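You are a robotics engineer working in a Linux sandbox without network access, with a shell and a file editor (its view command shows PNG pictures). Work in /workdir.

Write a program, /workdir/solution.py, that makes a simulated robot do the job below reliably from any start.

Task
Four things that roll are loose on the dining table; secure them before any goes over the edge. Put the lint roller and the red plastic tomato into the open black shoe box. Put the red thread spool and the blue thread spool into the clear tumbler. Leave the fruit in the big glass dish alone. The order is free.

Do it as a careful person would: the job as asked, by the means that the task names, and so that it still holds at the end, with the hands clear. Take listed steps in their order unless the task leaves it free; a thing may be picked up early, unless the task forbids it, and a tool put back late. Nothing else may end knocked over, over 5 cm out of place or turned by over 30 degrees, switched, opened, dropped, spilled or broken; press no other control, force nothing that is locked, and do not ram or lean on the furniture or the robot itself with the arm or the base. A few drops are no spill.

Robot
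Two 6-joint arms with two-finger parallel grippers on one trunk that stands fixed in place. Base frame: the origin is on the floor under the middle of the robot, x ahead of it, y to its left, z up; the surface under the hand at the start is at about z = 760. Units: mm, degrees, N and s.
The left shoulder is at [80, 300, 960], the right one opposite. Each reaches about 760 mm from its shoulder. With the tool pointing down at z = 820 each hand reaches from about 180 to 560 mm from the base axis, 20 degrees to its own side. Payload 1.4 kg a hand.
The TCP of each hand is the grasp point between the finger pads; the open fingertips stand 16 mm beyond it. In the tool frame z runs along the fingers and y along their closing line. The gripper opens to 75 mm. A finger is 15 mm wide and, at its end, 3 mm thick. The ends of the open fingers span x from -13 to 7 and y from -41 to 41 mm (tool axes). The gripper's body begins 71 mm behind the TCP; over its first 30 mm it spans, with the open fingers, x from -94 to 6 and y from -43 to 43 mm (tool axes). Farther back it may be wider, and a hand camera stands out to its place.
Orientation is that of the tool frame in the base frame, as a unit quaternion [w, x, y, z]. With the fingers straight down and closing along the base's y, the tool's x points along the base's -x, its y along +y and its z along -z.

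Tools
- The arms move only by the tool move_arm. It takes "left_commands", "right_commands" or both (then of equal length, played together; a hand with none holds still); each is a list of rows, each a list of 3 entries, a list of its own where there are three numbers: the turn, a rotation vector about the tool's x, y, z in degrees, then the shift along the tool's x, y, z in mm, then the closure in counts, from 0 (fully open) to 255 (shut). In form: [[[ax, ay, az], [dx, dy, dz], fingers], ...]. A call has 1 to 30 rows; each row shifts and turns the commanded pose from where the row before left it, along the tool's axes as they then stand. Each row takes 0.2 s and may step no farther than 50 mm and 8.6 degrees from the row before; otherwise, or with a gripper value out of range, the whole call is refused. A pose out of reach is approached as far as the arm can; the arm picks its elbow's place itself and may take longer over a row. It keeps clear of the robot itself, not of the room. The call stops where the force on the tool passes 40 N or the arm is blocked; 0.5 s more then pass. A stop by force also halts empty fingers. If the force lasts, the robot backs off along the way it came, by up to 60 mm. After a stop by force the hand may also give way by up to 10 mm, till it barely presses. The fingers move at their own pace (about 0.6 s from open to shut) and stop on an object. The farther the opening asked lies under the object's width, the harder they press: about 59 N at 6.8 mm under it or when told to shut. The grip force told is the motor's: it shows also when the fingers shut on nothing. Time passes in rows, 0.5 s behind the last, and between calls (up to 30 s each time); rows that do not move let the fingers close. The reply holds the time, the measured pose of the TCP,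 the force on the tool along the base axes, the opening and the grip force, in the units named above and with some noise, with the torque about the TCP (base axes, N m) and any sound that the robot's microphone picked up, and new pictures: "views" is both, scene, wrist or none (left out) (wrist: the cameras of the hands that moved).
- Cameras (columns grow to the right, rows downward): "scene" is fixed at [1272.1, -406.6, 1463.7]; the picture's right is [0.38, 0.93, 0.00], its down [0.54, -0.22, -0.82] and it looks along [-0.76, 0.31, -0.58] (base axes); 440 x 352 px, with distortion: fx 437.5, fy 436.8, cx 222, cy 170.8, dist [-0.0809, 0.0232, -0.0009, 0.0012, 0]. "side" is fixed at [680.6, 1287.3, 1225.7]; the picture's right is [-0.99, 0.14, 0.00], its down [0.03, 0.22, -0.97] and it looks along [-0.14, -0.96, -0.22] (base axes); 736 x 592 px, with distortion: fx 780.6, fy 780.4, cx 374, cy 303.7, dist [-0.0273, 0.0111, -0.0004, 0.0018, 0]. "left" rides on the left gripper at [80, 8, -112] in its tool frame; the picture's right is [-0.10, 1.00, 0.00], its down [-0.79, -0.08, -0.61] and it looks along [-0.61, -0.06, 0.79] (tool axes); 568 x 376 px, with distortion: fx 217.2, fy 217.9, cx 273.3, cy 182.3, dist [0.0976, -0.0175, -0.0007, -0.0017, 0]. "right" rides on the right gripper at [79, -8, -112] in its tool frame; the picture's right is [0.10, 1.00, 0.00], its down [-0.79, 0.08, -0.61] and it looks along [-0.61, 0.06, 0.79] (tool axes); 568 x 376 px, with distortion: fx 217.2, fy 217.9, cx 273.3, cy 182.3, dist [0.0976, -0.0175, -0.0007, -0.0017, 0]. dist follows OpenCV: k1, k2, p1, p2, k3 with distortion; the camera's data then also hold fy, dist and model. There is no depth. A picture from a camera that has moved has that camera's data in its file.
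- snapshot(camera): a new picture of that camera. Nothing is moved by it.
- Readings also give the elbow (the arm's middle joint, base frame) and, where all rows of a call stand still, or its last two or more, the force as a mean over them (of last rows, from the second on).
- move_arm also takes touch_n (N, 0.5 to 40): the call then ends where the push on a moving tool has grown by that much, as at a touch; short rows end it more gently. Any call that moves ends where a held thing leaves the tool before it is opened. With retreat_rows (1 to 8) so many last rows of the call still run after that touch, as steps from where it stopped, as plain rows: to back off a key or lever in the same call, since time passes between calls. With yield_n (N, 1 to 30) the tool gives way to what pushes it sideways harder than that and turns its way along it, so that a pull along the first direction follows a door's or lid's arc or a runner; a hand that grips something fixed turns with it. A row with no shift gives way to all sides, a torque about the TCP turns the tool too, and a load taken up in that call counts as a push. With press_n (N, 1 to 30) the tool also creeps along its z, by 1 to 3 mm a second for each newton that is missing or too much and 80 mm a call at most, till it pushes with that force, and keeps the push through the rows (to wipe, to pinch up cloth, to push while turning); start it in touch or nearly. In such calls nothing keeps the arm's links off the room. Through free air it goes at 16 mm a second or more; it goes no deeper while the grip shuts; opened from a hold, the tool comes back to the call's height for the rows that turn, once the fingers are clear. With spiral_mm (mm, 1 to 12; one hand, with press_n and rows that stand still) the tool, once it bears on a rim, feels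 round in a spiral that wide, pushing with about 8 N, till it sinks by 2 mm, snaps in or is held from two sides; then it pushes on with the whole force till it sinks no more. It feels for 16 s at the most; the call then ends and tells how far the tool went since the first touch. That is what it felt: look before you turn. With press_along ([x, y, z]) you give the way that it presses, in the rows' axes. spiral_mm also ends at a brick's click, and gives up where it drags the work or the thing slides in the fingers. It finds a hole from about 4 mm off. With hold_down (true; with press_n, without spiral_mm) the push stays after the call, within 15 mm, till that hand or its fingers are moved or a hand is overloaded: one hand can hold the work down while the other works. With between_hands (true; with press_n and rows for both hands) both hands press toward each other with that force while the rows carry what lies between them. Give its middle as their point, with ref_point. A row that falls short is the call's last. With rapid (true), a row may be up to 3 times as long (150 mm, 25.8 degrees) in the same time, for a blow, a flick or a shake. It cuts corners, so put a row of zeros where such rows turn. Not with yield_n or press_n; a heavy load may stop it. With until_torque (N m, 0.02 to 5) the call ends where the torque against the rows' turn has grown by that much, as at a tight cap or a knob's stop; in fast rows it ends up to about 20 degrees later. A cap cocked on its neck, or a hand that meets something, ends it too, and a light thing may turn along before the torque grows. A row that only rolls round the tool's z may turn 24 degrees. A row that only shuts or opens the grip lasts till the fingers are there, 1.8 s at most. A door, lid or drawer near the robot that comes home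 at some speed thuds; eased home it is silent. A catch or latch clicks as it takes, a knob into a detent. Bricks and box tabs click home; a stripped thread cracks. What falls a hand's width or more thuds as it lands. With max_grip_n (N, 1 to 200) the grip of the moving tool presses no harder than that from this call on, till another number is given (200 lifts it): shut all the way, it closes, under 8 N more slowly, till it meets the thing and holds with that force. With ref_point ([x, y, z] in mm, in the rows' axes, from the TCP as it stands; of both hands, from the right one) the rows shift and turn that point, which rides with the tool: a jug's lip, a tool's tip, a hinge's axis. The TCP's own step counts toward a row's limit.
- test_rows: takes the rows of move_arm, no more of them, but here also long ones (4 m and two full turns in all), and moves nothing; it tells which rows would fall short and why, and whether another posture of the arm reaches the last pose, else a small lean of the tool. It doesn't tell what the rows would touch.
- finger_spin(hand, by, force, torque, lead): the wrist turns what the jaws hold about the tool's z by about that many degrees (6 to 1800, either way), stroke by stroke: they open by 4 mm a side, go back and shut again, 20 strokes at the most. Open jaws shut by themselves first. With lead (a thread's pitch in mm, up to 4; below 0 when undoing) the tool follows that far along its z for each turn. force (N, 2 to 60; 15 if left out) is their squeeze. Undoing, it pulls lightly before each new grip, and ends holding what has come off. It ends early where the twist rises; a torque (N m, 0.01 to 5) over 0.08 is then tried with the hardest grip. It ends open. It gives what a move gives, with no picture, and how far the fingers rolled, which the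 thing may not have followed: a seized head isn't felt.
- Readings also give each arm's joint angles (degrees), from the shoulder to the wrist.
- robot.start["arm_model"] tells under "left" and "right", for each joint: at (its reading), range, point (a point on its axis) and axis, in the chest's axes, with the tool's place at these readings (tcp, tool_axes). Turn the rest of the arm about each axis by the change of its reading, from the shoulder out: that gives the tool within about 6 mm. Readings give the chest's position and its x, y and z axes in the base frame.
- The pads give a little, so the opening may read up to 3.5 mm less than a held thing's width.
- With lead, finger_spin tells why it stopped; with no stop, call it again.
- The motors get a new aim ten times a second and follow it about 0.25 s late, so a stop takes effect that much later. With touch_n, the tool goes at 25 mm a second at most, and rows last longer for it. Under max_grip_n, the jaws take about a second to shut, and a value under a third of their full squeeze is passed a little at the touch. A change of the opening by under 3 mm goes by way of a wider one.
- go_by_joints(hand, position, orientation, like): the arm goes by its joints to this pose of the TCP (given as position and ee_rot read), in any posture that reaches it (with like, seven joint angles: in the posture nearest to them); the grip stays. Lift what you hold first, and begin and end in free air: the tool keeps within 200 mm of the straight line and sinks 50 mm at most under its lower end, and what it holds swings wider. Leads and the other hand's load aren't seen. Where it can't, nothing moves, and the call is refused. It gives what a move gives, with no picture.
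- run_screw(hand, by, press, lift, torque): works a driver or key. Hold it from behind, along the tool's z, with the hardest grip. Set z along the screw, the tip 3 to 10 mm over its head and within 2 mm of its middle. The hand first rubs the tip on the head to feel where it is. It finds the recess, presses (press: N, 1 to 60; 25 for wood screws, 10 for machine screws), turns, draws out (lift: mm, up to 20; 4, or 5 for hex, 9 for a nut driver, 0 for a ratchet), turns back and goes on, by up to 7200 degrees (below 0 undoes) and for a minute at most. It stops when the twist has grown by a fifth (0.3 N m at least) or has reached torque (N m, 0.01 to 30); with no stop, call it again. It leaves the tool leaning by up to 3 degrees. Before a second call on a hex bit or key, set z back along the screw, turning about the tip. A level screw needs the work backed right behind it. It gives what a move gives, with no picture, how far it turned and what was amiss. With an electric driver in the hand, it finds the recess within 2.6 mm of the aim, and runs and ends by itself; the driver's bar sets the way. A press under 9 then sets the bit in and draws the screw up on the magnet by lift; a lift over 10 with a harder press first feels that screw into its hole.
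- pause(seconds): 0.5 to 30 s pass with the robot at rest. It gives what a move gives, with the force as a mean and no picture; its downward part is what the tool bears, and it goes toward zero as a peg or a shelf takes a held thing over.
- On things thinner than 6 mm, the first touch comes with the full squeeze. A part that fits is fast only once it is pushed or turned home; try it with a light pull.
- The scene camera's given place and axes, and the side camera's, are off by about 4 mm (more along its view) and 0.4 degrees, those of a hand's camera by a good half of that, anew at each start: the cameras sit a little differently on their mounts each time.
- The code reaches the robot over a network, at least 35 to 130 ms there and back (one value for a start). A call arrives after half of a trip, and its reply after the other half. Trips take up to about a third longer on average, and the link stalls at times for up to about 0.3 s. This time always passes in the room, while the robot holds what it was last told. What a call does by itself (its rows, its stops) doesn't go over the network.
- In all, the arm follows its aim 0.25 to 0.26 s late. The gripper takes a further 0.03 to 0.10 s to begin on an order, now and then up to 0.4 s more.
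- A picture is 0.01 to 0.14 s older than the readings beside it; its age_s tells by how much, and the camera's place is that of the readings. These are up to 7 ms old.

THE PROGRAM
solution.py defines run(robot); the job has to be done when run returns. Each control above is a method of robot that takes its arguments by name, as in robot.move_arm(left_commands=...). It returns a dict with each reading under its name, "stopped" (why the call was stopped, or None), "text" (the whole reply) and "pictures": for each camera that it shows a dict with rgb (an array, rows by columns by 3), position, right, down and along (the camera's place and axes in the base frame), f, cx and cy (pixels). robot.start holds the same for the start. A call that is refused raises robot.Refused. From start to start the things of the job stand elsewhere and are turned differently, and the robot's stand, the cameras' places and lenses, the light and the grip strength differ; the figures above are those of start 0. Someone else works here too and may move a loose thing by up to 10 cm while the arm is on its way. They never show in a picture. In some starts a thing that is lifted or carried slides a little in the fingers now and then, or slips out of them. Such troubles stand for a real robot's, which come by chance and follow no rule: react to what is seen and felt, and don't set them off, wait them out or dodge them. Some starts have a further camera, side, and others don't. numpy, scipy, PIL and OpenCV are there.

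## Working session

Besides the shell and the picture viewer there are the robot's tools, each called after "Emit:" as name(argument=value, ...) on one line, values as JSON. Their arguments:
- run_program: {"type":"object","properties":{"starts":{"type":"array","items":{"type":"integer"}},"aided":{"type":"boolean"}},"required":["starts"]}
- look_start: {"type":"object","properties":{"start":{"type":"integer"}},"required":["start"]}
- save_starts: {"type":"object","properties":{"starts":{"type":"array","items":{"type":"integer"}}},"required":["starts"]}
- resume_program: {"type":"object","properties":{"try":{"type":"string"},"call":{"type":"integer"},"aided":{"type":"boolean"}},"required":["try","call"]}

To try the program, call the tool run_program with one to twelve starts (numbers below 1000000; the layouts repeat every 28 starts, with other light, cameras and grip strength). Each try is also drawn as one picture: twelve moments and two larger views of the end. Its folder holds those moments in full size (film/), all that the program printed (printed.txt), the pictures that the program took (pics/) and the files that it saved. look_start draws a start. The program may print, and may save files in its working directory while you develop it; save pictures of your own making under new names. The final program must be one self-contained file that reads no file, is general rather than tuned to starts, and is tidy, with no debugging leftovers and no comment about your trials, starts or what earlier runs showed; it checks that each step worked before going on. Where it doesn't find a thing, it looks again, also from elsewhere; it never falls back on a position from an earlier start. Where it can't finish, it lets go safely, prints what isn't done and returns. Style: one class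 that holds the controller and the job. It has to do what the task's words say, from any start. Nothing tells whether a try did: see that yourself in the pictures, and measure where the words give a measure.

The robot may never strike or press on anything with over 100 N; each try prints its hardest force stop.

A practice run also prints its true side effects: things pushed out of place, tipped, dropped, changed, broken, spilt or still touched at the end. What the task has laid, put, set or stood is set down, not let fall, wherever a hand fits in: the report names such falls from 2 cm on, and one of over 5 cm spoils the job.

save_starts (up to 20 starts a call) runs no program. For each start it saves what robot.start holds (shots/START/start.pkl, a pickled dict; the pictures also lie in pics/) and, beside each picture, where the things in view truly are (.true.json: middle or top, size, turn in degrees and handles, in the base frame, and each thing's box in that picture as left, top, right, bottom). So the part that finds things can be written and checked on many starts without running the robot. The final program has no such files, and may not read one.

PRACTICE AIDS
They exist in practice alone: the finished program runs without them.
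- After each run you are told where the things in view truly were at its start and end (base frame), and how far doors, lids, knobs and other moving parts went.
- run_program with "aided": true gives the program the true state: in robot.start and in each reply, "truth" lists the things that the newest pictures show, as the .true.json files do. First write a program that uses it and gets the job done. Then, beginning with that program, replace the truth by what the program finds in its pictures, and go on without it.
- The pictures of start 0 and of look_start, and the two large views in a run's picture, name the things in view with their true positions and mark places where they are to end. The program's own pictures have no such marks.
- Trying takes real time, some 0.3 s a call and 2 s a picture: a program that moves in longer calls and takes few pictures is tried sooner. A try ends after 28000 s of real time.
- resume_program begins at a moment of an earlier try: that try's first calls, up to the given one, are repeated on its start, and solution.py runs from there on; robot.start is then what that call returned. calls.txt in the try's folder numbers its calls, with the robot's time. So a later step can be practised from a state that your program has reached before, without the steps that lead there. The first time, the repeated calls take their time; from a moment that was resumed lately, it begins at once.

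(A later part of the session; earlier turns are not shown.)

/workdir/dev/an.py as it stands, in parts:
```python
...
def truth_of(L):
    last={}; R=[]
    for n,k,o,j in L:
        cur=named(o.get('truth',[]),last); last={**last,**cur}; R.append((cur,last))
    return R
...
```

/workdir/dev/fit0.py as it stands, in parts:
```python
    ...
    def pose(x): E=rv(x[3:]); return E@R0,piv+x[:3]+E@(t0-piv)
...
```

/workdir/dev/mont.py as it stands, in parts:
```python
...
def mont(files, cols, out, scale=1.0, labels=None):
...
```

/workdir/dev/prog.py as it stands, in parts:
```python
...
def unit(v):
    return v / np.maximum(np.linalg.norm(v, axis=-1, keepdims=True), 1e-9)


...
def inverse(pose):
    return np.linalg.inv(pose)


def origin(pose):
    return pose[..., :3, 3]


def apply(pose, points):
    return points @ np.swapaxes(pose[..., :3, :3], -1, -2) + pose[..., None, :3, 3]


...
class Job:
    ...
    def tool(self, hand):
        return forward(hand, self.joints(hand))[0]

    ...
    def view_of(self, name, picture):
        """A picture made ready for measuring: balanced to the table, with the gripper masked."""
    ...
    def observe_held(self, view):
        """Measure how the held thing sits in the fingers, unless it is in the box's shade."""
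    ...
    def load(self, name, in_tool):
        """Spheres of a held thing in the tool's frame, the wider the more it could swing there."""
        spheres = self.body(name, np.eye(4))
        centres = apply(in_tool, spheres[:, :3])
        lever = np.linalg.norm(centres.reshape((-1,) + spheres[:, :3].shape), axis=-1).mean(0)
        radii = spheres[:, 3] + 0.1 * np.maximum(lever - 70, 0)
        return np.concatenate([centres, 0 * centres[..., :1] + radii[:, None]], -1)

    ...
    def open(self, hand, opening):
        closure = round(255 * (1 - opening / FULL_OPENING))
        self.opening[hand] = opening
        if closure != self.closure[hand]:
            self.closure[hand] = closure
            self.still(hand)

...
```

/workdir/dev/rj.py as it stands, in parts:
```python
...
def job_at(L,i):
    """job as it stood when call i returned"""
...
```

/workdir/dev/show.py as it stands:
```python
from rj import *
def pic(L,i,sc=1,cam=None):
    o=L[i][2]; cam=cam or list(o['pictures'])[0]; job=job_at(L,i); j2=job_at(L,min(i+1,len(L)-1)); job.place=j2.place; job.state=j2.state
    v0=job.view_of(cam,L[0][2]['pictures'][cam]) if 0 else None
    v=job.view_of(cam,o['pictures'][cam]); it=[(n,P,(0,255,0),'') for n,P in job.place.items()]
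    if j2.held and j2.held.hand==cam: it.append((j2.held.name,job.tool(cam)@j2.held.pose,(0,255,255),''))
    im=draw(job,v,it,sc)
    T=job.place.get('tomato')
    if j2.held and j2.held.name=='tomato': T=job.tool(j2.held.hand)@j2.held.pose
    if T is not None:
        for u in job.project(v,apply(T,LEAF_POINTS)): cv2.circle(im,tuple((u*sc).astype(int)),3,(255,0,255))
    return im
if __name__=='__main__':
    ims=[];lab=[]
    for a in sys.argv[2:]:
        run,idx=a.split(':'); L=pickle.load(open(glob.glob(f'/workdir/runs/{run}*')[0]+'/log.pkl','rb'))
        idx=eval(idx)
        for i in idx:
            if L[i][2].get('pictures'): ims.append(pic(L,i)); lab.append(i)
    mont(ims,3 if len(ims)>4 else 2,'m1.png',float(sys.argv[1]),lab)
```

Emit:
run_program(starts=[49,55,51,54,52,59,65,66,67,74,71,73], aided=true)

```text
start 49: the program ran to its end; ended at 236 s after 112 calls; force stops 0; side effects: none; picture: runs/012_start49/film.png
truly, at the start (base frame, mm): thread spool middle [430.0, -223.0, 781.0], turned 8.0 degrees; tumbler middle [620.0, -242.0, 806.0], turned 136.0 degrees; thread spool middle [472.0, -303.0, 781.0], turned -76.0 degrees; plastic tomato middle [379.0, 284.0, 796.0], turned 37.0 degrees; shoe box middle [633.0, 35.0, 818.0], turned -118.0 degrees; lint roller middle [420.0, 42.0, 785.0], turned -82.0 degrees; roll of the lint roller middle [427.0, -9.0, 785.0], turned to 0.0 degrees (shut 0.0, open 360.0); remote control middle [460.0, -690.0, 769.0], turned -10.0 degrees
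truly, at the end (base frame, mm): thread spool middle [611.0, -251.0, 786.0], turned -134.0 degrees; tumbler middle [620.0, -242.0, 806.0], turned 136.0 degrees; thread spool middle [628.0, -235.0, 806.0], turned -145.0 degrees; plastic tomato middle [597.0, -35.0, 800.0], turned 117.0 degrees; shoe box middle [633.0, 35.0, 818.0], turned -118.0 degrees; lint roller middle [659.0, 27.0, 789.0], turned -100.0 degrees
truly, parts that move: roll of the lint roller turns from 0 (shut) to 360 (open) degrees: 0 at the start, -1 to 0.2 on the way, -0.1 at the end
Done: all four things were seen in their containers.

start 55: the program ran to its end; ended at 232 s after 119 calls; force stops 0; side effects: none; picture: runs/012_start55/film.png
truly, at the start (base frame, mm): thread spool middle [437.0, -221.0, 781.0], turned 32.0 degrees; tumbler middle [657.0, -194.0, 806.0], turned 107.0 degrees; thread spool middle [541.0, -273.0, 781.0], turned 159.0 degrees; plastic tomato middle [421.0, 342.0, 796.0], turned -6.0 degrees; shoe box middle [703.0, 144.0, 818.0], turned -55.0 degrees; lint roller middle [433.0, 100.0, 785.0], turned 87.0 degrees; roll of the lint roller middle [435.0, 151.0, 785.0], turned to 0.0 degrees (shut 0.0, open 360.0); remote control middle [510.0, -640.0, 769.0], turned -10.0 degrees
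truly, at the end (base frame, mm): thread spool middle [657.0, -189.0, 786.0], turned -77.0 degrees; tumbler middle [657.0, -194.0, 806.0], turned 107.0 degrees; thread spool middle [668.0, -206.0, 793.0], turned -173.0 degrees; plastic tomato middle [650.0, 152.0, 800.0], turned 5.0 degrees; shoe box middle [703.0, 144.0, 818.0], turned -55.0 degrees; lint roller middle [736.0, 134.0, 789.0], turned 103.0 degrees; remote control middle [510.0, -640.0, 769.0], turned -10.0 degrees
truly, parts that move: roll of the lint roller turns from 0 (shut) to 360 (open) degrees: 0 at the start, 0 to 4.3 on the way, 4.3 at the end
Done: all four things were seen in their containers.

start 51: the program ran to its end; ended at 247 s after 118 calls; force stops 0; side effects: none; picture: runs/012_start51/film.png
truly, at the start (base frame, mm): thread spool middle [503.0, -78.0, 781.0], turned -56.0 degrees; tumbler middle [664.0, -118.0, 806.0], turned -117.0 degrees; thread spool middle [515.0, -137.0, 781.0], turned 83.0 degrees; plastic tomato middle [555.0, 421.0, 796.0], turned -164.0 degrees; shoe box middle [730.0, 149.0, 818.0], turned -14.0 degrees; lint roller middle [507.0, 175.0, 785.0], turned -88.0 degrees; roll of the lint roller middle [509.0, 124.0, 785.0], turned to 0.0 degrees (shut 0.0, open 360.0); remote control middle [560.0, -640.0, 769.0], turned -10.0 degrees
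truly, at the end (base frame, mm): thread spool middle [662.0, -121.0, 786.0], turned 74.0 degrees; tumbler middle [664.0, -118.0, 806.0], turned -117.0 degrees; thread spool middle [674.0, -104.0, 793.0], turned -161.0 degrees; plastic tomato middle [654.0, 161.0, 800.0], turned 132.0 degrees; shoe box middle [730.0, 149.0, 818.0], turned -14.0 degrees; lint roller middle [743.0, 151.0, 789.0], turned -36.0 degrees
truly, parts that move: roll of the lint roller turns from 0 (shut) to 360 (open) degrees: 0 at the start, 0 to 0.5 on the way, 0.5 at the end
Done: all four things were seen in their containers.

start 54: the program ran to its end; ended at 382 s after 184 calls; force stops 0; side effects: none; picture: runs/012_start54/film.png
truly, at the start (base frame, mm): thread spool middle [452.0, -203.0, 781.0], turned 58.0 degrees; tumbler middle [645.0, -255.0, 806.0], turned 91.0 degrees; thread spool middle [434.0, -354.0, 781.0], turned 168.0 degrees; plastic tomato middle [511.0, 346.0, 796.0], turned -97.0 degrees; shoe box middle [682.0, -34.0, 818.0], turned -9.0 degrees; lint roller middle [447.0, 12.0, 785.0], turned 90.0 degrees; roll of the lint roller middle [447.0, 63.0, 785.0], turned to 0.0 degrees (shut 0.0, open 360.0); remote control middle [510.0, -690.0, 769.0], turned -10.0 degrees
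truly, at the end (base frame, mm): thread spool middle [638.0, -264.0, 786.0], turned -127.0 degrees; tumbler middle [645.0, -255.0, 806.0], turned 92.0 degrees; thread spool middle [640.0, -249.0, 796.0], turned 115.0 degrees; plastic tomato middle [596.0, -74.0, 800.0], turned -54.0 degrees; shoe box middle [682.0, -34.0, 818.0], turned -9.0 degrees; lint roller middle [704.0, -19.0, 789.0], turned -14.0 degrees
truly, parts that move: roll of the lint roller turns from 0 (shut) to 360 (open) degrees: 0 at the start, -4.5 to 309.4 on the way, 265.3 at the end
Hitch: the arm is held up
Hitch: the arm is held up
Done: all four things were seen in their containers.

start 52: the program ran to its end; ended at 241 s after 116 calls; force stops 0; side effects: none; picture: runs/012_start52/film.png
truly, at the start (base frame, mm): thread spool middle [475.0, -159.0, 781.0], turned -82.0 degrees; tumbler middle [655.0, -242.0, 806.0], turned -35.0 degrees; thread spool middle [567.0, -277.0, 781.0], turned 112.0 degrees; plastic tomato middle [547.0, 349.0, 796.0], turned -49.0 degrees; shoe box middle [665.0, 56.0, 818.0], turned -39.0 degrees; lint roller middle [430.0, 80.0, 785.0], turned -90.0 degrees; roll of the lint roller middle [430.0, 29.0, 785.0], turned to 0.0 degrees (shut 0.0, open 360.0); remote control middle [510.0, -690.0, 769.0], turned -10.0 degrees
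truly, at the end (base frame, mm): thread spool middle [664.0, -249.0, 786.0], turned -37.0 degrees; tumbler middle [655.0, -242.0, 806.0], turned -35.0 degrees; thread spool middle [647.0, -236.0, 807.0], turned 139.0 degrees; plastic tomato middle [584.0, 104.0, 800.0], turned -82.0 degrees; shoe box middle [672.0, 61.0, 818.0], turned -41.0 degrees; lint roller middle [702.0, 35.0, 789.0], turned 103.0 degrees
truly, parts that move: roll of the lint roller turns from 0 (shut) to 360 (open) degrees: 0 at the start, -0.1 to 0.4 on the way, 0.3 at the end
Done: all four things were seen in their containers.

start 59: the program ran to its end; ended at 280 s after 127 calls; force stops 0; side effects: lint roller was let fall 3 cm into its place; picture: runs/012_start59/film.png
truly, at the start (base frame, mm): thread spool middle [553.0, -27.0, 781.0], turned 87.0 degrees; tumbler middle [735.0, -166.0, 806.0], turned 22.0 degrees; thread spool middle [534.0, -310.0, 781.0], turned -155.0 degrees; plastic tomato middle [478.0, 370.0, 796.0], turned 89.0 degrees; shoe box middle [771.0, 29.0, 818.0], turned 3.0 degrees; lint roller middle [501.0, 136.0, 785.0], turned -63.0 degrees; roll of the lint roller middle [524.0, 91.0, 785.0], turned to 0.0 degrees (shut 0.0, open 360.0); remote control middle [560.0, -640.0, 769.0], turned -10.0 degrees
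truly, at the end (base frame, mm): thread spool middle [740.0, -175.0, 786.0], turned 104.0 degrees; tumbler middle [735.0, -166.0, 806.0], turned 22.0 degrees; thread spool middle [729.0, -157.0, 793.0], turned 171.0 degrees; plastic tomato middle [721.0, 53.0, 802.0], turned 151.0 degrees; shoe box middle [771.0, 31.0, 818.0], turned 2.0 degrees; lint roller middle [760.0, -2.0, 789.0], turned 32.0 degrees; remote control middle [560.0, -640.0, 769.0], turned -10.0 degrees
truly, parts that move: roll of the lint roller turns from 0 (shut) to 360 (open) degrees: 0 at the start, -0.2 to 15.3 on the way, 14.4 at the end
Done: all four things were seen in their containers.

start 65: the program ran to its end; ended at 269 s after 131 calls; force stops 0; side effects: none; picture: runs/012_start65/film.png
truly, at the start (base frame, mm): thread spool middle [383.0, -175.0, 781.0], turned -94.0 degrees; tumbler middle [563.0, -195.0, 806.0], turned -101.0 degrees; thread spool middle [422.0, -355.0, 781.0], turned 37.0 degrees; plastic tomato middle [414.0, 414.0, 796.0], turned 2.0 degrees; shoe box middle [591.0, 19.0, 818.0], turned 174.0 degrees; lint roller middle [385.0, 81.0, 785.0], turned 88.0 degrees; roll of the lint roller middle [387.0, 132.0, 785.0], turned to 0.0 degrees (shut 0.0, open 360.0); remote control middle [460.0, -690.0, 769.0], turned -10.0 degrees
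truly, at the end (base frame, mm): thread spool middle [552.0, -199.0, 786.0], turned 22.0 degrees; tumbler middle [563.0, -195.0, 806.0], turned -101.0 degrees; thread spool middle [573.0, -189.0, 806.0], turned 85.0 degrees; plastic tomato middle [664.0, -30.0, 786.0], turned -86.0 degrees; shoe box middle [591.0, 19.0, 818.0], turned 174.0 degrees; lint roller middle [560.0, 9.0, 789.0], turned -163.0 degrees; roll of the lint roller middle [511.0, -5.0, 789.0], turned to -0.1 degrees (shut 0.0, open 360.0)
truly, parts that move: roll of the lint roller turns from 0 (shut) to 360 (open) degrees: 0 at the start, -0.1 to 0.2 on the way, -0.1 at the end
Hitch: the blue spool has moved
Done: all four things were seen in their containers.

start 66: the program ran to its end; ended at 558 s after 197 calls; force stops 0; side effects: lint roller was let fall 2 cm into its place; picture: runs/012_start66/film.png
truly, at the start (base frame, mm): thread spool middle [497.0, -231.0, 781.0], turned 73.0 degrees; tumbler middle [597.0, -253.0, 806.0], turned 103.0 degrees; thread spool middle [590.0, -410.0, 781.0], turned 108.0 degrees; plastic tomato middle [569.0, 293.0, 796.0], turned 91.0 degrees; shoe box middle [767.0, -37.0, 818.0], turned 18.0 degrees; lint roller middle [523.0, -42.0, 785.0], turned -76.0 degrees; roll of the lint roller middle [536.0, -91.0, 785.0], turned to 0.0 degrees (shut 0.0, open 360.0)
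truly, at the end (base frame, mm): thread spool middle [606.0, -246.0, 786.0], turned 36.0 degrees; tumbler middle [597.0, -253.0, 806.0], turned 103.0 degrees; thread spool middle [596.0, -256.0, 796.0], turned 135.0 degrees; plastic tomato middle [574.0, 295.0, 796.0], turned 93.0 degrees; shoe box middle [768.0, -34.0, 818.0], turned 20.0 degrees; lint roller middle [737.0, -45.0, 789.0], turned -178.0 degrees
truly, parts that move: roll of the lint roller turns from 0 (shut) to 360 (open) degrees: 0 at the start, -0.4 to 7.7 on the way, 6.2 at the end
Hitch: the red spool has moved
slid [-25.2  16.2   0. ]
slid [-40.    1.3   0. ]
Hitch: no good way to set the tomato down
Hitch: no good way to set the tomato down
Hitch: no good way to move the tomato
Hitch: no good way to move the tomato
Hitch: no good way to move the tomato
Hitch: no good way to move the tomato
Hitch: no good way to move the tomato
Hitch: no good way to move the tomato
Hitch: no good way to move the tomato
Hitch: no good way to move the tomato
slid [ 59.2 -18.4   0. ]
Not done: the tomato is not known to be in the shoe box.

start 67: the program ran to its end; ended at 282 s after 128 calls; force stops 0; side effects: none; picture: runs/012_start67/film.png
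truly, at the start (base frame, mm): thread spool middle [493.0, -61.0, 781.0], turned 8.0 degrees; tumbler middle [660.0, -158.0, 806.0], turned 152.0 degrees; thread spool middle [526.0, -126.0, 781.0], turned 19.0 degrees; plastic tomato middle [428.0, 383.0, 796.0], turned -151.0 degrees; shoe box middle [755.0, 141.0, 818.0], turned -126.0 degrees; lint roller middle [542.0, 158.0, 785.0], turned -88.0 degrees; roll of the lint roller middle [544.0, 107.0, 785.0], turned to 0.0 degrees (shut 0.0, open 360.0); remote control middle [510.0, -640.0, 769.0], turned -10.0 degrees
truly, at the end (base frame, mm): thread spool middle [661.0, -161.0, 786.0], turned 78.0 degrees; tumbler middle [660.0, -158.0, 806.0], turned 152.0 degrees; thread spool middle [664.0, -147.0, 797.0], turned 65.0 degrees; plastic tomato middle [716.0, 77.0, 800.0], turned 118.0 degrees; shoe box middle [750.0, 135.0, 818.0], turned -125.0 degrees; lint roller middle [772.0, 104.0, 789.0], turned 80.0 degrees; remote control middle [510.0, -640.0, 769.0], turned -10.0 degrees
truly, parts that move: roll of the lint roller turns from 0 (shut) to 360 (open) degrees: 0 at the start, -0.4 to 16.8 on the way, 16.8 at the end
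Hitch: the red spool is not where it was
Done: all four things were seen in their containers.

start 74: the program ran to its end; ended at 317 s after 151 calls; force stops 0; side effects: none; picture: runs/012_start74/film.png
truly, at the start (base frame, mm): thread spool middle [574.0, -117.0, 781.0], turned -129.0 degrees; tumbler middle [579.0, -340.0, 806.0], turned 80.0 degrees; thread spool middle [511.0, -104.0, 781.0], turned -150.0 degrees; plastic tomato middle [521.0, 379.0, 796.0], turned -169.0 degrees; shoe box middle [757.0, 41.0, 818.0], turned -11.0 degrees; lint roller middle [537.0, 71.0, 785.0], turned -95.0 degrees; roll of the lint roller middle [533.0, 20.0, 785.0], turned to 0.0 degrees (shut 0.0, open 360.0); remote control middle [560.0, -690.0, 769.0], turned -10.0 degrees
truly, at the end (base frame, mm): thread spool middle [569.0, -355.0, 793.0], turned 176.0 degrees; tumbler middle [579.0, -340.0, 806.0], turned 80.0 degrees; thread spool middle [594.0, -330.0, 793.0], turned -47.0 degrees; plastic tomato middle [743.0, 89.0, 800.0], turned 60.0 degrees; shoe box middle [751.0, 44.0, 818.0], turned -13.0 degrees; lint roller middle [720.0, 40.0, 789.0], turned -156.0 degrees
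truly, parts that move: roll of the lint roller turns from 0 (shut) to 360 (open) degrees: 0 at the start, -7.4 to 0 on the way, -7.4 at the end
slid [-69.9  -3.6   0. ]
slid [64.9 -0.8  0. ]
Done: all four things were seen in their containers.

start 71: the program ran to its end; ended at 249 s after 116 calls; force stops 0; side effects: lint roller was let fall 2 cm into its place; picture: runs/012_start71/film.png
truly, at the start (base frame, mm): thread spool middle [549.0, -197.0, 781.0], turned 136.0 degrees; tumbler middle [477.0, -281.0, 806.0], turned -71.0 degrees; thread spool middle [460.0, -414.0, 781.0], turned 105.0 degrees; plastic tomato middle [417.0, 212.0, 796.0], turned 41.0 degrees; shoe box middle [729.0, -1.0, 818.0], turned 171.0 degrees; lint roller middle [459.0, 19.0, 785.0], turned 111.0 degrees; roll of the lint roller middle [441.0, 67.0, 785.0], turned to 0.0 degrees (shut 0.0, open 360.0)
truly, at the end (base frame, mm): thread spool middle [494.0, -288.0, 793.0], turned 4.0 degrees; tumbler middle [477.0, -281.0, 806.0], turned -71.0 degrees; thread spool middle [459.0, -281.0, 793.0], turned 37.0 degrees; plastic tomato middle [633.0, 26.0, 790.0], turned -55.0 degrees; shoe box middle [730.0, 11.0, 818.0], turned 170.0 degrees; lint roller middle [711.0, -33.0, 789.0], turned -178.0 degrees
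truly, parts that move: roll of the lint roller turns from 0 (shut) to 360 (open) degrees: 0 at the start, -9.6 to 0.1 on the way, -9.6 at the end
Done: all four things were seen in their containers.

start 73: the program ran to its end; ended at 326 s after 146 calls; force stops 0; side effects: plastic tomato was let fall 3 cm into its place; picture: runs/012_start73/film.png
truly, at the start (base frame, mm): thread spool middle [554.0, -248.0, 781.0], turned -141.0 degrees; tumbler middle [522.0, -375.0, 806.0], turned 176.0 degrees; thread spool middle [502.0, -203.0, 781.0], turned 101.0 degrees; plastic tomato middle [596.0, 249.0, 796.0], turned -54.0 degrees; shoe box middle [712.0, -31.0, 818.0], turned -110.0 degrees; lint roller middle [460.0, -16.0, 785.0], turned 90.0 degrees; roll of the lint roller middle [460.0, 35.0, 785.0], turned to 0.0 degrees (shut 0.0, open 360.0)
truly, at the end (base frame, mm): thread spool middle [531.0, -381.0, 786.0], turned -30.0 degrees; tumbler middle [522.0, -375.0, 806.0], turned 176.0 degrees; thread spool middle [516.0, -374.0, 795.0], turned 78.0 degrees; plastic tomato middle [706.0, 37.0, 786.0], turned -81.0 degrees; shoe box middle [712.0, -31.0, 818.0], turned -110.0 degrees; lint roller middle [726.0, -58.0, 789.0], turned 43.0 degrees
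truly, parts that move: roll of the lint roller turns from 0 (shut) to 360 (open) degrees: 0 at the start, -0.4 to 6 on the way, 6 at the end
Done: all four things were seen in their containers.
```

```bash
cd /workdir/dev; OMP_NUM_THREADS=1 python3 an.py 012_start66 012_start54| grep -vE "spool moved|pick (red|blue)|release (red|blue)" | cut -c1-110; grep -E "\] (plan .* (tomato|lint)|choose (tom|lint)|revise_release)" ../runs/012_start66/events.txt | sed -n '8,200p' | cut -c1-125 | tail -42 | head -30
```

```text
== 012_start66
[19]  !! red spool est [ 496.6 -230.3  782. ] true [ 471. -146.  781.]
[20] pick HITCH the red spool has moved
[80]  shoe box moved [79..80] [-1.  2.  1.] to [766. -35. 819.] yaw 18.0
[82]  shoe box moved [81..82] [-21.  11.   0.] to [745. -24. 819.] yaw 18.0
[104] pick lint roller err [-0.4 -0.1  0.6  0.   1.2 -1.4] 2.4s
[116] release lint r at [700.2 -17.  813.2] tilt -15
[117]  lint roller moved [116..117] [ 10.  22. -28.] to [714.   4. 789.] yaw -180.0
[117]  !! lint roller est [700.2 -17.  787. ] true [714.   4. 789.]
[127]  shoe box moved [126..127] [3. 0. 0.] to [749. -24. 818.] yaw 18.0
[127]  lint roller moved [126..127] [4. 1. 0.] to [718.   5. 789.] yaw 180.0
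[129]  shoe box moved [128..129] [-36.   2.   0.] to [713. -22. 818.] yaw 18.0
[129]  lint roller moved [128..129] [-37.   1.   0.] to [681.   6. 789.] yaw 180.0
[134]  !! lint roller est [676.  -59.4 803.6] true [681.   6. 789.]
[142]  tomato moved [141..142] [4. 1. 0.] to [573. 294. 796.] yaw 92.0
[146]  tomato moved [145..146] [-2. -1.  1.] to [571. 293. 797.] yaw 92.0
[149] pick tomato err [ 0.4  0.7 -0.3  2.9  0.6  0.3] 3.5s
[152] revise_release HITCH no good way to set the tomato down
[152] deliver HITCH no good way to set the tomato down
[152] revise_release HITCH no good way to set the tomato down
[152] deliver HITCH no good way to set the tomato down
[154] release toma l at [539.1 311.7 782.3] tilt 87
[155]  tomato moved [154..155] [ 0.  0. -5.] to [574. 295. 796.] yaw 93.0
[188]  shoe box moved [187..188] [ 0. -3.  0.] to [713. -25. 818.] yaw 18.0
[188]  lint roller moved [187..188] [  1. -31.   0.] to [682. -25. 789.] yaw -179.0
[189]  lint roller moved [188..189] [ 0. -8.  0.] to [682. -33. 789.] yaw -179.0
[190]  shoe box moved [189..190] [54. -9.  0.] to [767. -34. 818.] yaw 20.0
[190]  lint roller moved [189..190] [ 55. -12.   0.] to [737. -45. 789.] yaw -178.0
[195]  !! lint roller est [648.4 -75.5 830.3] true [737. -45. 789.]
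== 012_start54
[77] pick lint roller err [-0.9 -0.1  0.5 -0.6  2.2  1.5] 2.1s
[81]  !! shoe box est [592.5 -19.5 760.1] true [682. -34. 818.]
[89]  !! shoe box est [564.  -16.  760.1] true [682. -34. 818.]
[104] settle HITCH the arm is held up
[104] deliver HITCH the arm is held up
[117] settle HITCH the arm is held up
[117] deliver HITCH the arm is held up
[120] release lint l at [450.6  -1.8 820. ] tilt -8
[121]  lint roller moved [120..121] [ 1.  4. -2.] to [457.   9. 785.] yaw 90.0
[144] pick lint roller err [-0.1  0.4 -0.8  1.4 -0.1 -1.9] 3.4s
[151] release lint r at [693.5 -12.  791.6] tilt 10
[152]  lint roller moved [151..152] [ 5. -1. -4.] to [705. -17. 789.] yaw -14.0
[154]  lint roller moved [153..154] [-1. -3.  0.] to [704. -19. 789.] yaw -14.0
[171] pick tomato err [-1.  -0.3  0.3 -0.3  2.1  1.4] 3.8s
[179] release toma l at [605.3 -61.9 811.1] tilt 52
[180]  tomato moved [179..180] [  5.  -6. -16.] to [589. -71. 798.] yaw -61.0
[182]  tomato moved [181..182] [ 7. -3.  2.] to [596. -74. 800.] yaw -54.0
[152] revise_release HITCH no good way to set the tomato down
[152] revise_release HITCH no good way to set the tomato down
[160] plan left tomato 114.5 [-41.  48. -14.   7.   4.  27.   5.] [ -15.   53.    9. -109.  -22.  -17.   56.   90.   21.    3
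[160] plan right tomato inf 0.3s
[160] plan left tomato 79.1 [120. -19.  12.  -3.  14.  43.   4.] [-40.  75. -25.  16.  51.   8.  90.  93.  12.  42.] 4.1s
[160] plan left tomato 84.9 [-51.  31.   2.   1. -10.  26.  -1.] [-32.  66. -37.   5.  49.  -5.  93.  11.   6.  48.] 4.2s
[160] choose tomato left 79 [0. 0. 0.] 12.9s
[163] plan left tomato 108.9 [11. 58. -5.  3. 26. 26.  0.] [-42.  64.  30.  55.  23.  24.  61.  53.  12.   5.] 4.2s
[163] plan right tomato inf 0.3s
[163] plan left tomato 112.3 [-41.  27. -21.   0.   3.   6.   4.] [  -4.   57.   -0. -115.  -18.   15.   57.    5.    4.  -14
[163] plan left tomato 126.9 [120. -41.   3.  -5.  26.  44.   2.] [-39.  56.  31.  45.  44.   9.  49.  33.   1. -17.] 4.0s
[163] choose tomato left 109 [0. 0. 0.] 12.9s
[166] plan left tomato 77.8 [-40.  22.  15.  -2.   9.  -9.  -7.] [ -21.   62.   39. -111.   -0.    1.   89.    7.   -1.   12.
[166] plan right tomato inf 0.3s
[166] plan left tomato 78.3 [-50.   8.   3.  -3.  -3. -21.   7.] [ -25.   58.   42. -111.    5.   -1.   89.   15.   15.   22.
[166] plan left tomato 122.0 [-44.  42.  -2.   1.  38.  57.   5.] [-16.  64. -19.  18.  52.  -3.  86.  23.  25.  -6.] 4.3s
[166] choose tomato left 78 [0. 0. 0.] 13.5s
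[169] plan left tomato 120.8 [-68.  57.  -8.   5.  10.  25.   4.] [-49.  69.  -4.  20.  51. -11.  71.  12.   2.  20.] 4.2s
[169] plan right tomato inf 0.3s
[169] plan left tomato 97.2 [-48.  29.  14.  -5.   5.  -3.  -1.] [ -28.   68.   43. -113.    4.   -4.  103.    5.    6.    8.
[169] plan left tomato 124.2 [-33.  45. -21.   2.   8.   4.   2.] [   2.   56.   -5. -109.  -31.   17.   53.   23.    4.   12
[169] choose tomato left 97 [0. 0. 0.] 12.8s
[172] plan left tomato 98.7 [-47.  33.  -5.   1.  13.   6.  -8.] [ -25.   66.   30. -117.    1.    2.   91.   12.    4.   32.
[172] plan right tomato inf 0.3s
[172] plan left tomato 150.8 [113. -42. -15.  -3.  -2.  65. -17.] [-57.  54.  38.  46.  25.   2.  30.  46.  21.   2.] 4.1s
[172] plan left tomato 120.6 [119. -26.   5.  -1.   9.  30.  -1.] [-15.  64.  14.  48.  47.   7.  41.   4.  18.  32.] 4.2s
[172] choose tomato left 99 [0. 0. 0.] 12.9s
[175] plan left tomato 115.7 [120. -13. -17.   1.  10.  53.  26.] [-136.   24.   71.   38.   56.   -0.   87.   12.   10.   29
[175] plan right tomato inf 0.3s
[175] plan left tomato 120.6 [-25.  51.   5.  11. -21. -60.   7.] [ -13.   54.    9. -111.  -19.   25.   57.   28.    6.   13
```

```bash
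cd /workdir/dev; grep -E "^\[(7[7-9]|8[0-9]|9[0-9]|10[0-9]|11[0-9]|12[0-3])\] observe .*shoe" ../runs/012_start54/events.txt | sed -e 's/observe //'| cut -c1-110;  grep -E "^\[(11[6-9]|1[2-5][0-9])\] observe .*lint" ../runs/012_start66/events.txt | sed -e 's/observe //'| cut -c1-110; OMP_NUM_THREADS=1 python3 show.py 0.75 "012_start54:[79,80,81,82,83,84,85,86,87,88]" "012_start66:range(118,140)"
```

```text
[79] scene shoe box w1 q0.87 sh0.96 su1 ch[-0.8 -1.8 -2.7] at[681.8 -34.4 758.9] 0.0s
[80] left shoe box w1 q0.99 sh0.33 su0 ch[ -2.  -11.5   0.3] at[592.5 -19.5 760.1] 0.7s
[81] scene shoe box w1 q0.87 sh0.96 su6 ch[ 88.7 -16.4  -3.7] at[681.9 -33.9 759.8] 0.1s
[84] right shoe box w1 q0.83 sh0.60 su2 ch[-1.4  3.8  1.2] at[681.8 -33.8 759.8] 0.6s
[87] scene shoe box w1 q0.87 sh0.94 su1 ch[-0.8 -2.2 -3.1] at[682.  -34.3 759.6] 0.1s
[88] left shoe box w1 q0.91 sh0.33 su0 ch[-2.5 -7.9  0.5] at[564.  -16.  760.1] 0.7s
[89] scene shoe box w1 q0.87 sh0.94 su1 ch[-10.7 -28.   -3.2] at[682.5 -34.8 759.7] 0.7s
[92] right shoe box w1 q0.82 sh0.59 su1 ch[-1.2  4.5  0.8] at[682.3 -34.  759.7] 0.6s
[95] scene shoe box w1 q0.88 sh0.87 su0 ch[-0.7 -1.7 -2.3] at[682.3 -34.5 759.5] 0.1s
[96] left shoe box w1 q0.92 sh0.33 su0 ch[-0.1 -0.2 -0.1] at[682.6 -34.6 759.5] 0.7s
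[107] scene shoe box w1 q0.87 sh0.90 su0 ch[-1.2 -1.2 -2.4] at[682.4 -34.8 759.4] 0.1s
[108] left shoe box w1 q0.92 sh0.26 su0 ch[0.5 1.9 1.9] at[682.6 -34.4 759.5] 0.7s
[116] left shoe box w0 q0.75 sh0.26 su1 ch[-0.7  0.7 -2.1] at[682.8 -34.4 759.4] 0.1s
[120] right lint roller w1 q0.81 sh0.31 su7 ch[13.8  1.6 -2.7] at[713.6 -15.4 785.4] 0.1s
[133] scene lint roller w0 q0.57 sh1.00 su6 ch[ -1.9 -47.   20.8] at[676.  -59.4 803.6] 0.1s
[152] left lint roller w0 q0.60 sh0.75 su7 ch[-1.  25.4 24.6] at[672.2 -32.6 826.5] 0.0s
```

View /workdir/dev/m1.png

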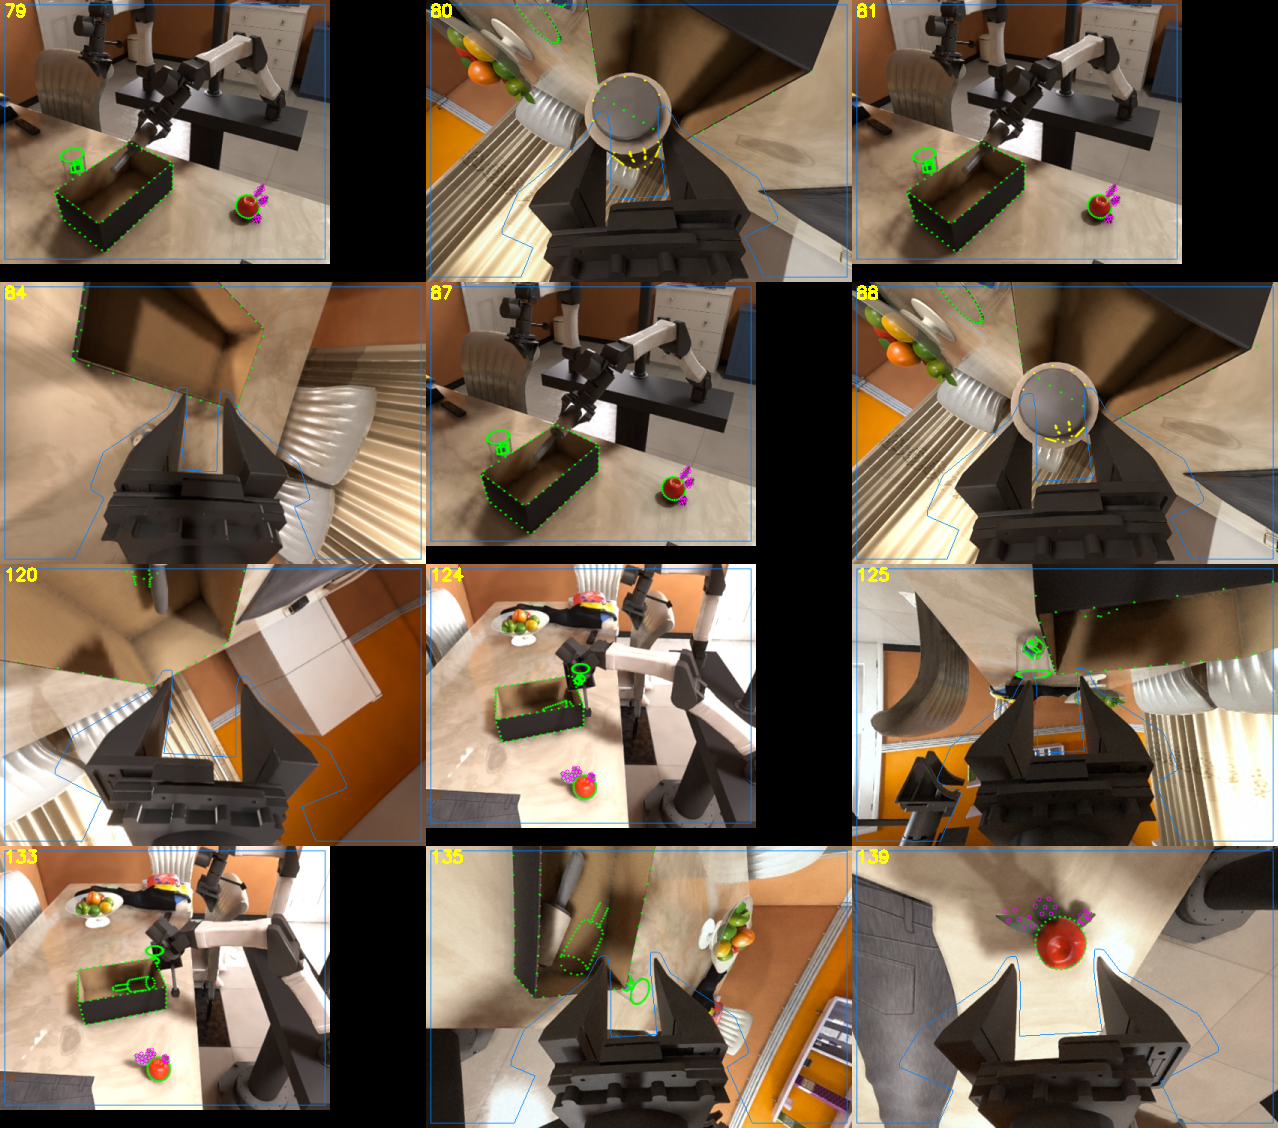

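```bash
cd /workdir/dev; grep -E "^\[(7[0-8]|9[3-9]|10[0-9]|11[0-7])\] (observe_held|follow|revise_release|aim|settle)" ../runs/012_start54/events.txt | cut -c1-125; OMP_NUM_THREADS=1 python3 - <<'E'
from show import *
L=pickle.load(open('/workdir/runs/012_start54/log.pkl','rb')); R=truth_of(L)
for i in (77,79,96,100,101,102,104,108,113,116):
    j=job_at(L,i); t=R[i][0].get('lint roller')
    if j.held and t: P=j.tool('left')@j.held.pose; print(i,origin(P),(P[:3,2]*100).round(),t['centre'],t['yaw'],t['tilt'])
idx=[i for i in range(72,118) if 'left' in L[i][2].get('pictures',{})]; idx=[i for i in idx if i not in (80,88)]
mont([pic(L,i) for i in idx[:6]],3,'m1.png',.7,idx[:6])
E
```

```text
[71] follow left [442.8  73.5 783. ] miss [-3.5  1.4 -2.8] F[-7.4, 2.0, 1.9] w75.0 0.0s
[72] aim [445.6  72.1 784.6] 0.0s
[72] settle [-0.7 -0.  -1.3  0.1  0.   0. ] 0.0s
[73] settle [-0.   0.4 -2.3  0.3  0.2  0.1] 0.0s
[76] follow left [445.5  98.4 822.9] miss [-0.5  0.   0.3] F[-2.1, -0.6, -2.9] w49.1 0.0s
[77] observe_held [-50.8   0.7  36.7] [ 79.7  -0.2 -60.4] 0.0s
[77] revise_release True [  8.  24. -32.  21.  18.  -1.  36.  44.   5.  16.] gap 11 1.3s
[78] follow left [568.6  -1.6 968.4] miss [2.  1.  3.9] F[-4.4, 2.1, -1.2] w49.1 0.0s
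[93] follow right [ 347.4 -340.  1032.4] miss [-1.1  0.6  0.1] F[2.8, -0.5, 1.2] w35.5 0.0s
[93] revise_release True [ -7.  35. -18. -14. -35.   6.  34.  13.   7.   4.] gap 10 1.4s
[94] follow left [582.2 -33.4 961. ] miss [-2.1 -1.7  3.2] F[-7.5, 4.6, -3.5] w48.8 0.0s
[96] observe_held [-51.2  -1.4  40.2] [ 74.    1.8 -67.3] 0.0s
[96] revise_release False [ -8.  34. -18. -23. -37.   7.  34.  10.   6.   4.] gap 9 0.5s
[97] aim [584.  -36.7 955.2] 0.0s
[97] follow left [584.  -36.7 955.2] miss [ 0.2 -0.4  2.9] F[-13.8, 8.5, -4.1] w48.8 0.0s
[98] follow left [596.7 -44.6 852.3] miss [ 4.4 -2.6  8.6] F[-2.8, 2.4, 1.2] w48.8 0.0s
[99] aim [593.3 -42.4 837.8] 0.0s
[100] aim [592.  -42.2 836.2] 0.0s
[101] aim [591.  -41.1 837.4] 0.0s
[102] aim [590.6 -41.3 843.4] 0.0s
[102] settle [-1.8  0.8 -0.3  0.2  0.3 -0.1] 0.0s
[103] observe_held [-51.2  -1.4  40.2] [ 74.    1.8 -67.3] 0.0s
[103] revise_release False [ -8.  34. -18. -23. -37.   7.  33.   9.   6.   4.] gap 9 0.5s
[104] follow left [600.5 -64.3 823.8] miss [10.4 -8.  23. ] F[-1.0, 1.8, 1.1] w48.8 0.0s
[104] settle HITCH the arm is held up
[105] follow left [583.5 -36.  951.7] miss [-0.6  1.5 -1. ] F[2.9, -1.5, -1.4] w48.8 0.0s
[105] revise_release True [  4.  27. -30. -18. -25.  -0.  33.   5.   7.   1.] gap 11 1.4s
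[106] follow left [596.8 -27.8 953.6] miss [0.2 0.2 0.4] F[4.1, -2.7, -1.9] w48.8 0.0s
[108] observe_held [-67.3  -2.3  24.7] [ 84.8   0.6 -53. ] 0.0s
[108] revise_release False [  3.  23. -31. -19. -21.  20.  31.   4.   9.   4.] gap 10 0.5s
[109] follow left [592.1 -30.4 952.2] miss [ 0.5 -0.2  1.1] F[3.3, -0.8, 0.2] w48.8 0.0s
[110] follow left [597.9 -35.1 851.1] miss [ 3.2 -2.8  9.1] F[-4.4, 2.6, 1.1] w48.8 0.0s
[111] aim [599.3 -35.8 850.3] 0.0s
[112] aim [601.7 -35.3 848.4] 0.0s
[113] aim [598.5 -35.5 847.7] 0.0s
[114] aim [598.5 -36.  847.8] 0.0s
[115] aim [596.9 -35.3 844. ] 0.0s
[115] settle [ 2.3 -3.1  2.  -1.1 -0.7 -0.5] 0.0s
[116] observe_held [-67.3  -2.3  24.7] [ 84.8   0.6 -53. ] 0.0s
[116] revise_release False [  3.  23. -31. -19. -19.  20.  32.   2.   9.   4.] gap 10 0.5s
[117] follow left [604.9 -65.3 834.7] miss [ 14.9 -10.9  30.6] F[-14.3, 8.3, 2.0] w48.8 0.0s
[117] settle HITCH the arm is held up
77 [445.5  36.8 825. ] [  0. 100.  -1.] [445.0, 36.0, 824.0] 90.0 0
79 [630.9   0.4 962.1] [-99.  -1.  11.] [629.0, -2.0, 960.0] -179.0 35
96 [651.  -49.3 958.9] [-98.  19.   1.] [642.0, -49.0, 946.0] 165.0 20
100 [655.9 -53.7 831.5] [-97.  19.  14.] [650.0, -56.0, 812.0] 165.0 26
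101 [654.8 -52.5 832.3] [-97.  19.  15.] [649.0, -55.0, 812.0] 165.0 27
102 [654.4 -53.  838.6] [-97.  20.  14.] [648.0, -56.0, 819.0] 165.0 26
104 [664.5 -76.4 823.6] [-98.  21.   7.] [660.0, -79.0, 805.0] 164.0 50
108 [661.7 -31.5 950.6] [-99.  10.  11.] [653.0, -44.0, 929.0] 166.0 31
113 [669.9 -31.9 853.8] [-99.   4.  10.] [654.0, -50.0, 821.0] 163.0 40
116 [668.3 -31.9 848.6] [-99.   4.  12.] [652.0, -51.0, 818.0] 164.0 39
```

View /workdir/dev/m1.png

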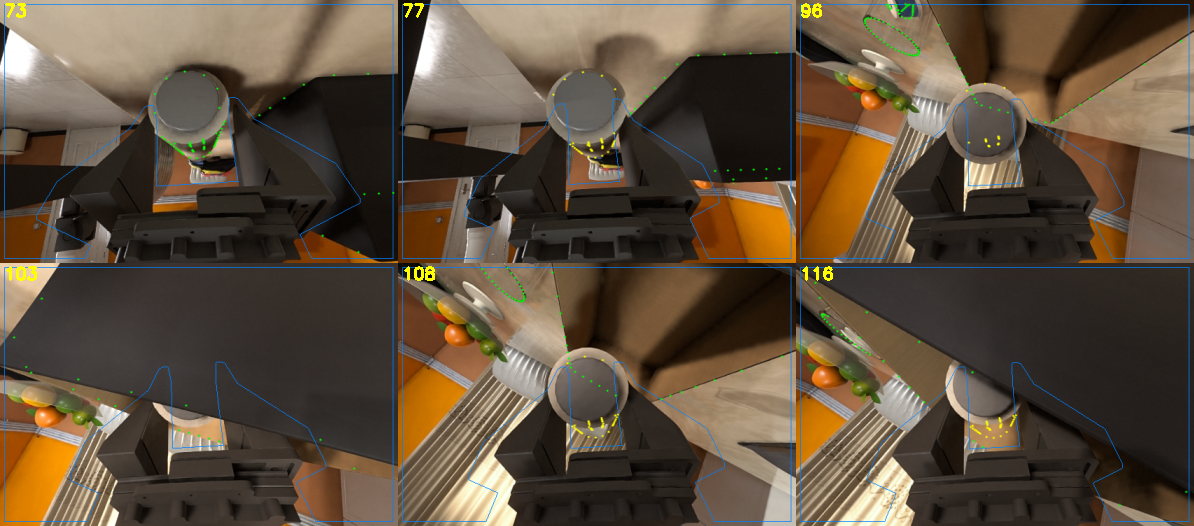

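```bash
cd /workdir/dev; cat > hs.py <<'E'
from rj import *
def one(d):
    L=pickle.load(open(d+'/log.pkl','rb')); R=truth_of(L); s=''; first=None
    j0=job_at(L,1)
    for c in('scene','left','right'): j0.view_of(c,L[0][2]['pictures'][c])
    for i,(n,k,o,j) in enumerate(L[:-1]):
        if not(j and j['held'] and j['held']['name']=='lint roller'): first=None; continue
        t=R[i][0].get('lint roller')
        if not o.get('pictures') or not t: continue
        c=list(o['pictures'])[0]; job=job_at(L,i); j2=job_at(L,i+1); job.white=j0.white; job.state=j2.state; job.place=j2.place; h=job.held.hand
        if not j2.held: continue
        T=job.tool(h); true=apply(inverse(T),np.array([t['centre']],float))[0]
        ang=lambda p:np.degrees(np.arctan2(p[2]-3,p[0]+3))
        if first is None:
            first=ang(true); cam=origin(job.mount[h]); endon=np.degrees(np.arccos(abs(unit(cam-origin(job.held.pose)-50*job.held.pose[:3,2])@job.held.pose[:3,2]))); s+=f' [{h[0]} view{endon:.0f} lever{np.linalg.norm(true):.0f}]'
        if c=='scene':
            old=job.held.pose; v=job.view_of(c,o['pictures'][c]); job.observe_held(v); e=np.linalg.norm((origin(job.held.pose)-true)[[0,2]]); e0=np.linalg.norm((origin(old)-true)[[0,2]])
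            s+=f' S{e0:.0f}>{e:.0f}'+('-' if job.held.pose is old else '')
        elif c==h: s+=f' {np.linalg.norm((origin(j2.held.pose)-true)[[0,2]]):.0f}'
    return d.split('/')[-1][4:]+s
if __name__=='__main__':
    from multiprocessing import Pool
    print('\n'.join(Pool(2).map(one,[d for a in sys.argv[1:] for d in sorted(glob.glob(f'/workdir/runs/{a}*'))],1)))
E
OMP_NUM_THREADS=1 python3 hs.py 009 010 011 012
```

```text
start10 [r view39 lever16] 4 S1>4 3 3
start17 [r view18 lever14] 7 S10>15 7 8
start3 [l view27 lever14] 1 S6>10 10 10
start11 [l view68 lever17] 1 S3>3 3 3
start14 [l view7 lever20] 4 S4>13 6 4
start15 [l view6 lever74] 9 S11>6 5 6
start16 [l view11 lever59] 4 S5>3 3 4
start18 [l view57 lever23] 6 S2>5 3 6
start19 [l view29 lever57] 5 S9>11 8 6
start31 [l view35 lever10] 4 S3>10 4 6
start9 [r view45 lever30] 5 S3>1 3 3
start20 [l view12 lever44] 4 S7>10 2 2
start21 [l view19 lever29] 4 S6>2 5 4
start22 [l view64 lever19] 4 S3>6 7 6
start23 [l view80 lever13] 4 S3>4 3 3
start24 [l view63 lever33] 10 S8>11 13 18
start25 [r view18 lever73] 3 S8>6 4 3
start26 [l view24 lever61] 2 S5>2 4 4
start27 [l view64 lever34] 0 S3>16 3 2
start33 [l view23 lever60] 4 S4>1 3 5
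start40 [l view39 lever39] 3 S6>6 5 5
start41 [l view70 lever34] 6 S3>2 3 2
start49 [l view19 lever32] 4 S5>9 5 4
start51 [l view3 lever3] 12 S9>7 9 10
start52 [l view66 lever32] 6 S6>14 7 8
start54 [l view17 lever62] 1 S4>2 2 S3>2 S8>1 9 S8>2 S16>2 20 21 S26>8 46 41 [r view9 lever17] 7 S6>2 5 5
start55 [l view61 lever38] 0 S2>1 5 4
start59 [l view35 lever11] 5 S6>8 12 15
start65 [l view43 lever51] 1 S7>5 5 4
start66 [r view36 lever34] 4 S5>6 3 6
start67 [l view68 lever16] 6 S4>2 2 2
start71 [l view21 lever59] 5 S11>11 3 4
start73 [r view7 lever28] 2 S3>4 7 8
start74 [l view58 lever26] 9 S4>5 6 6
```

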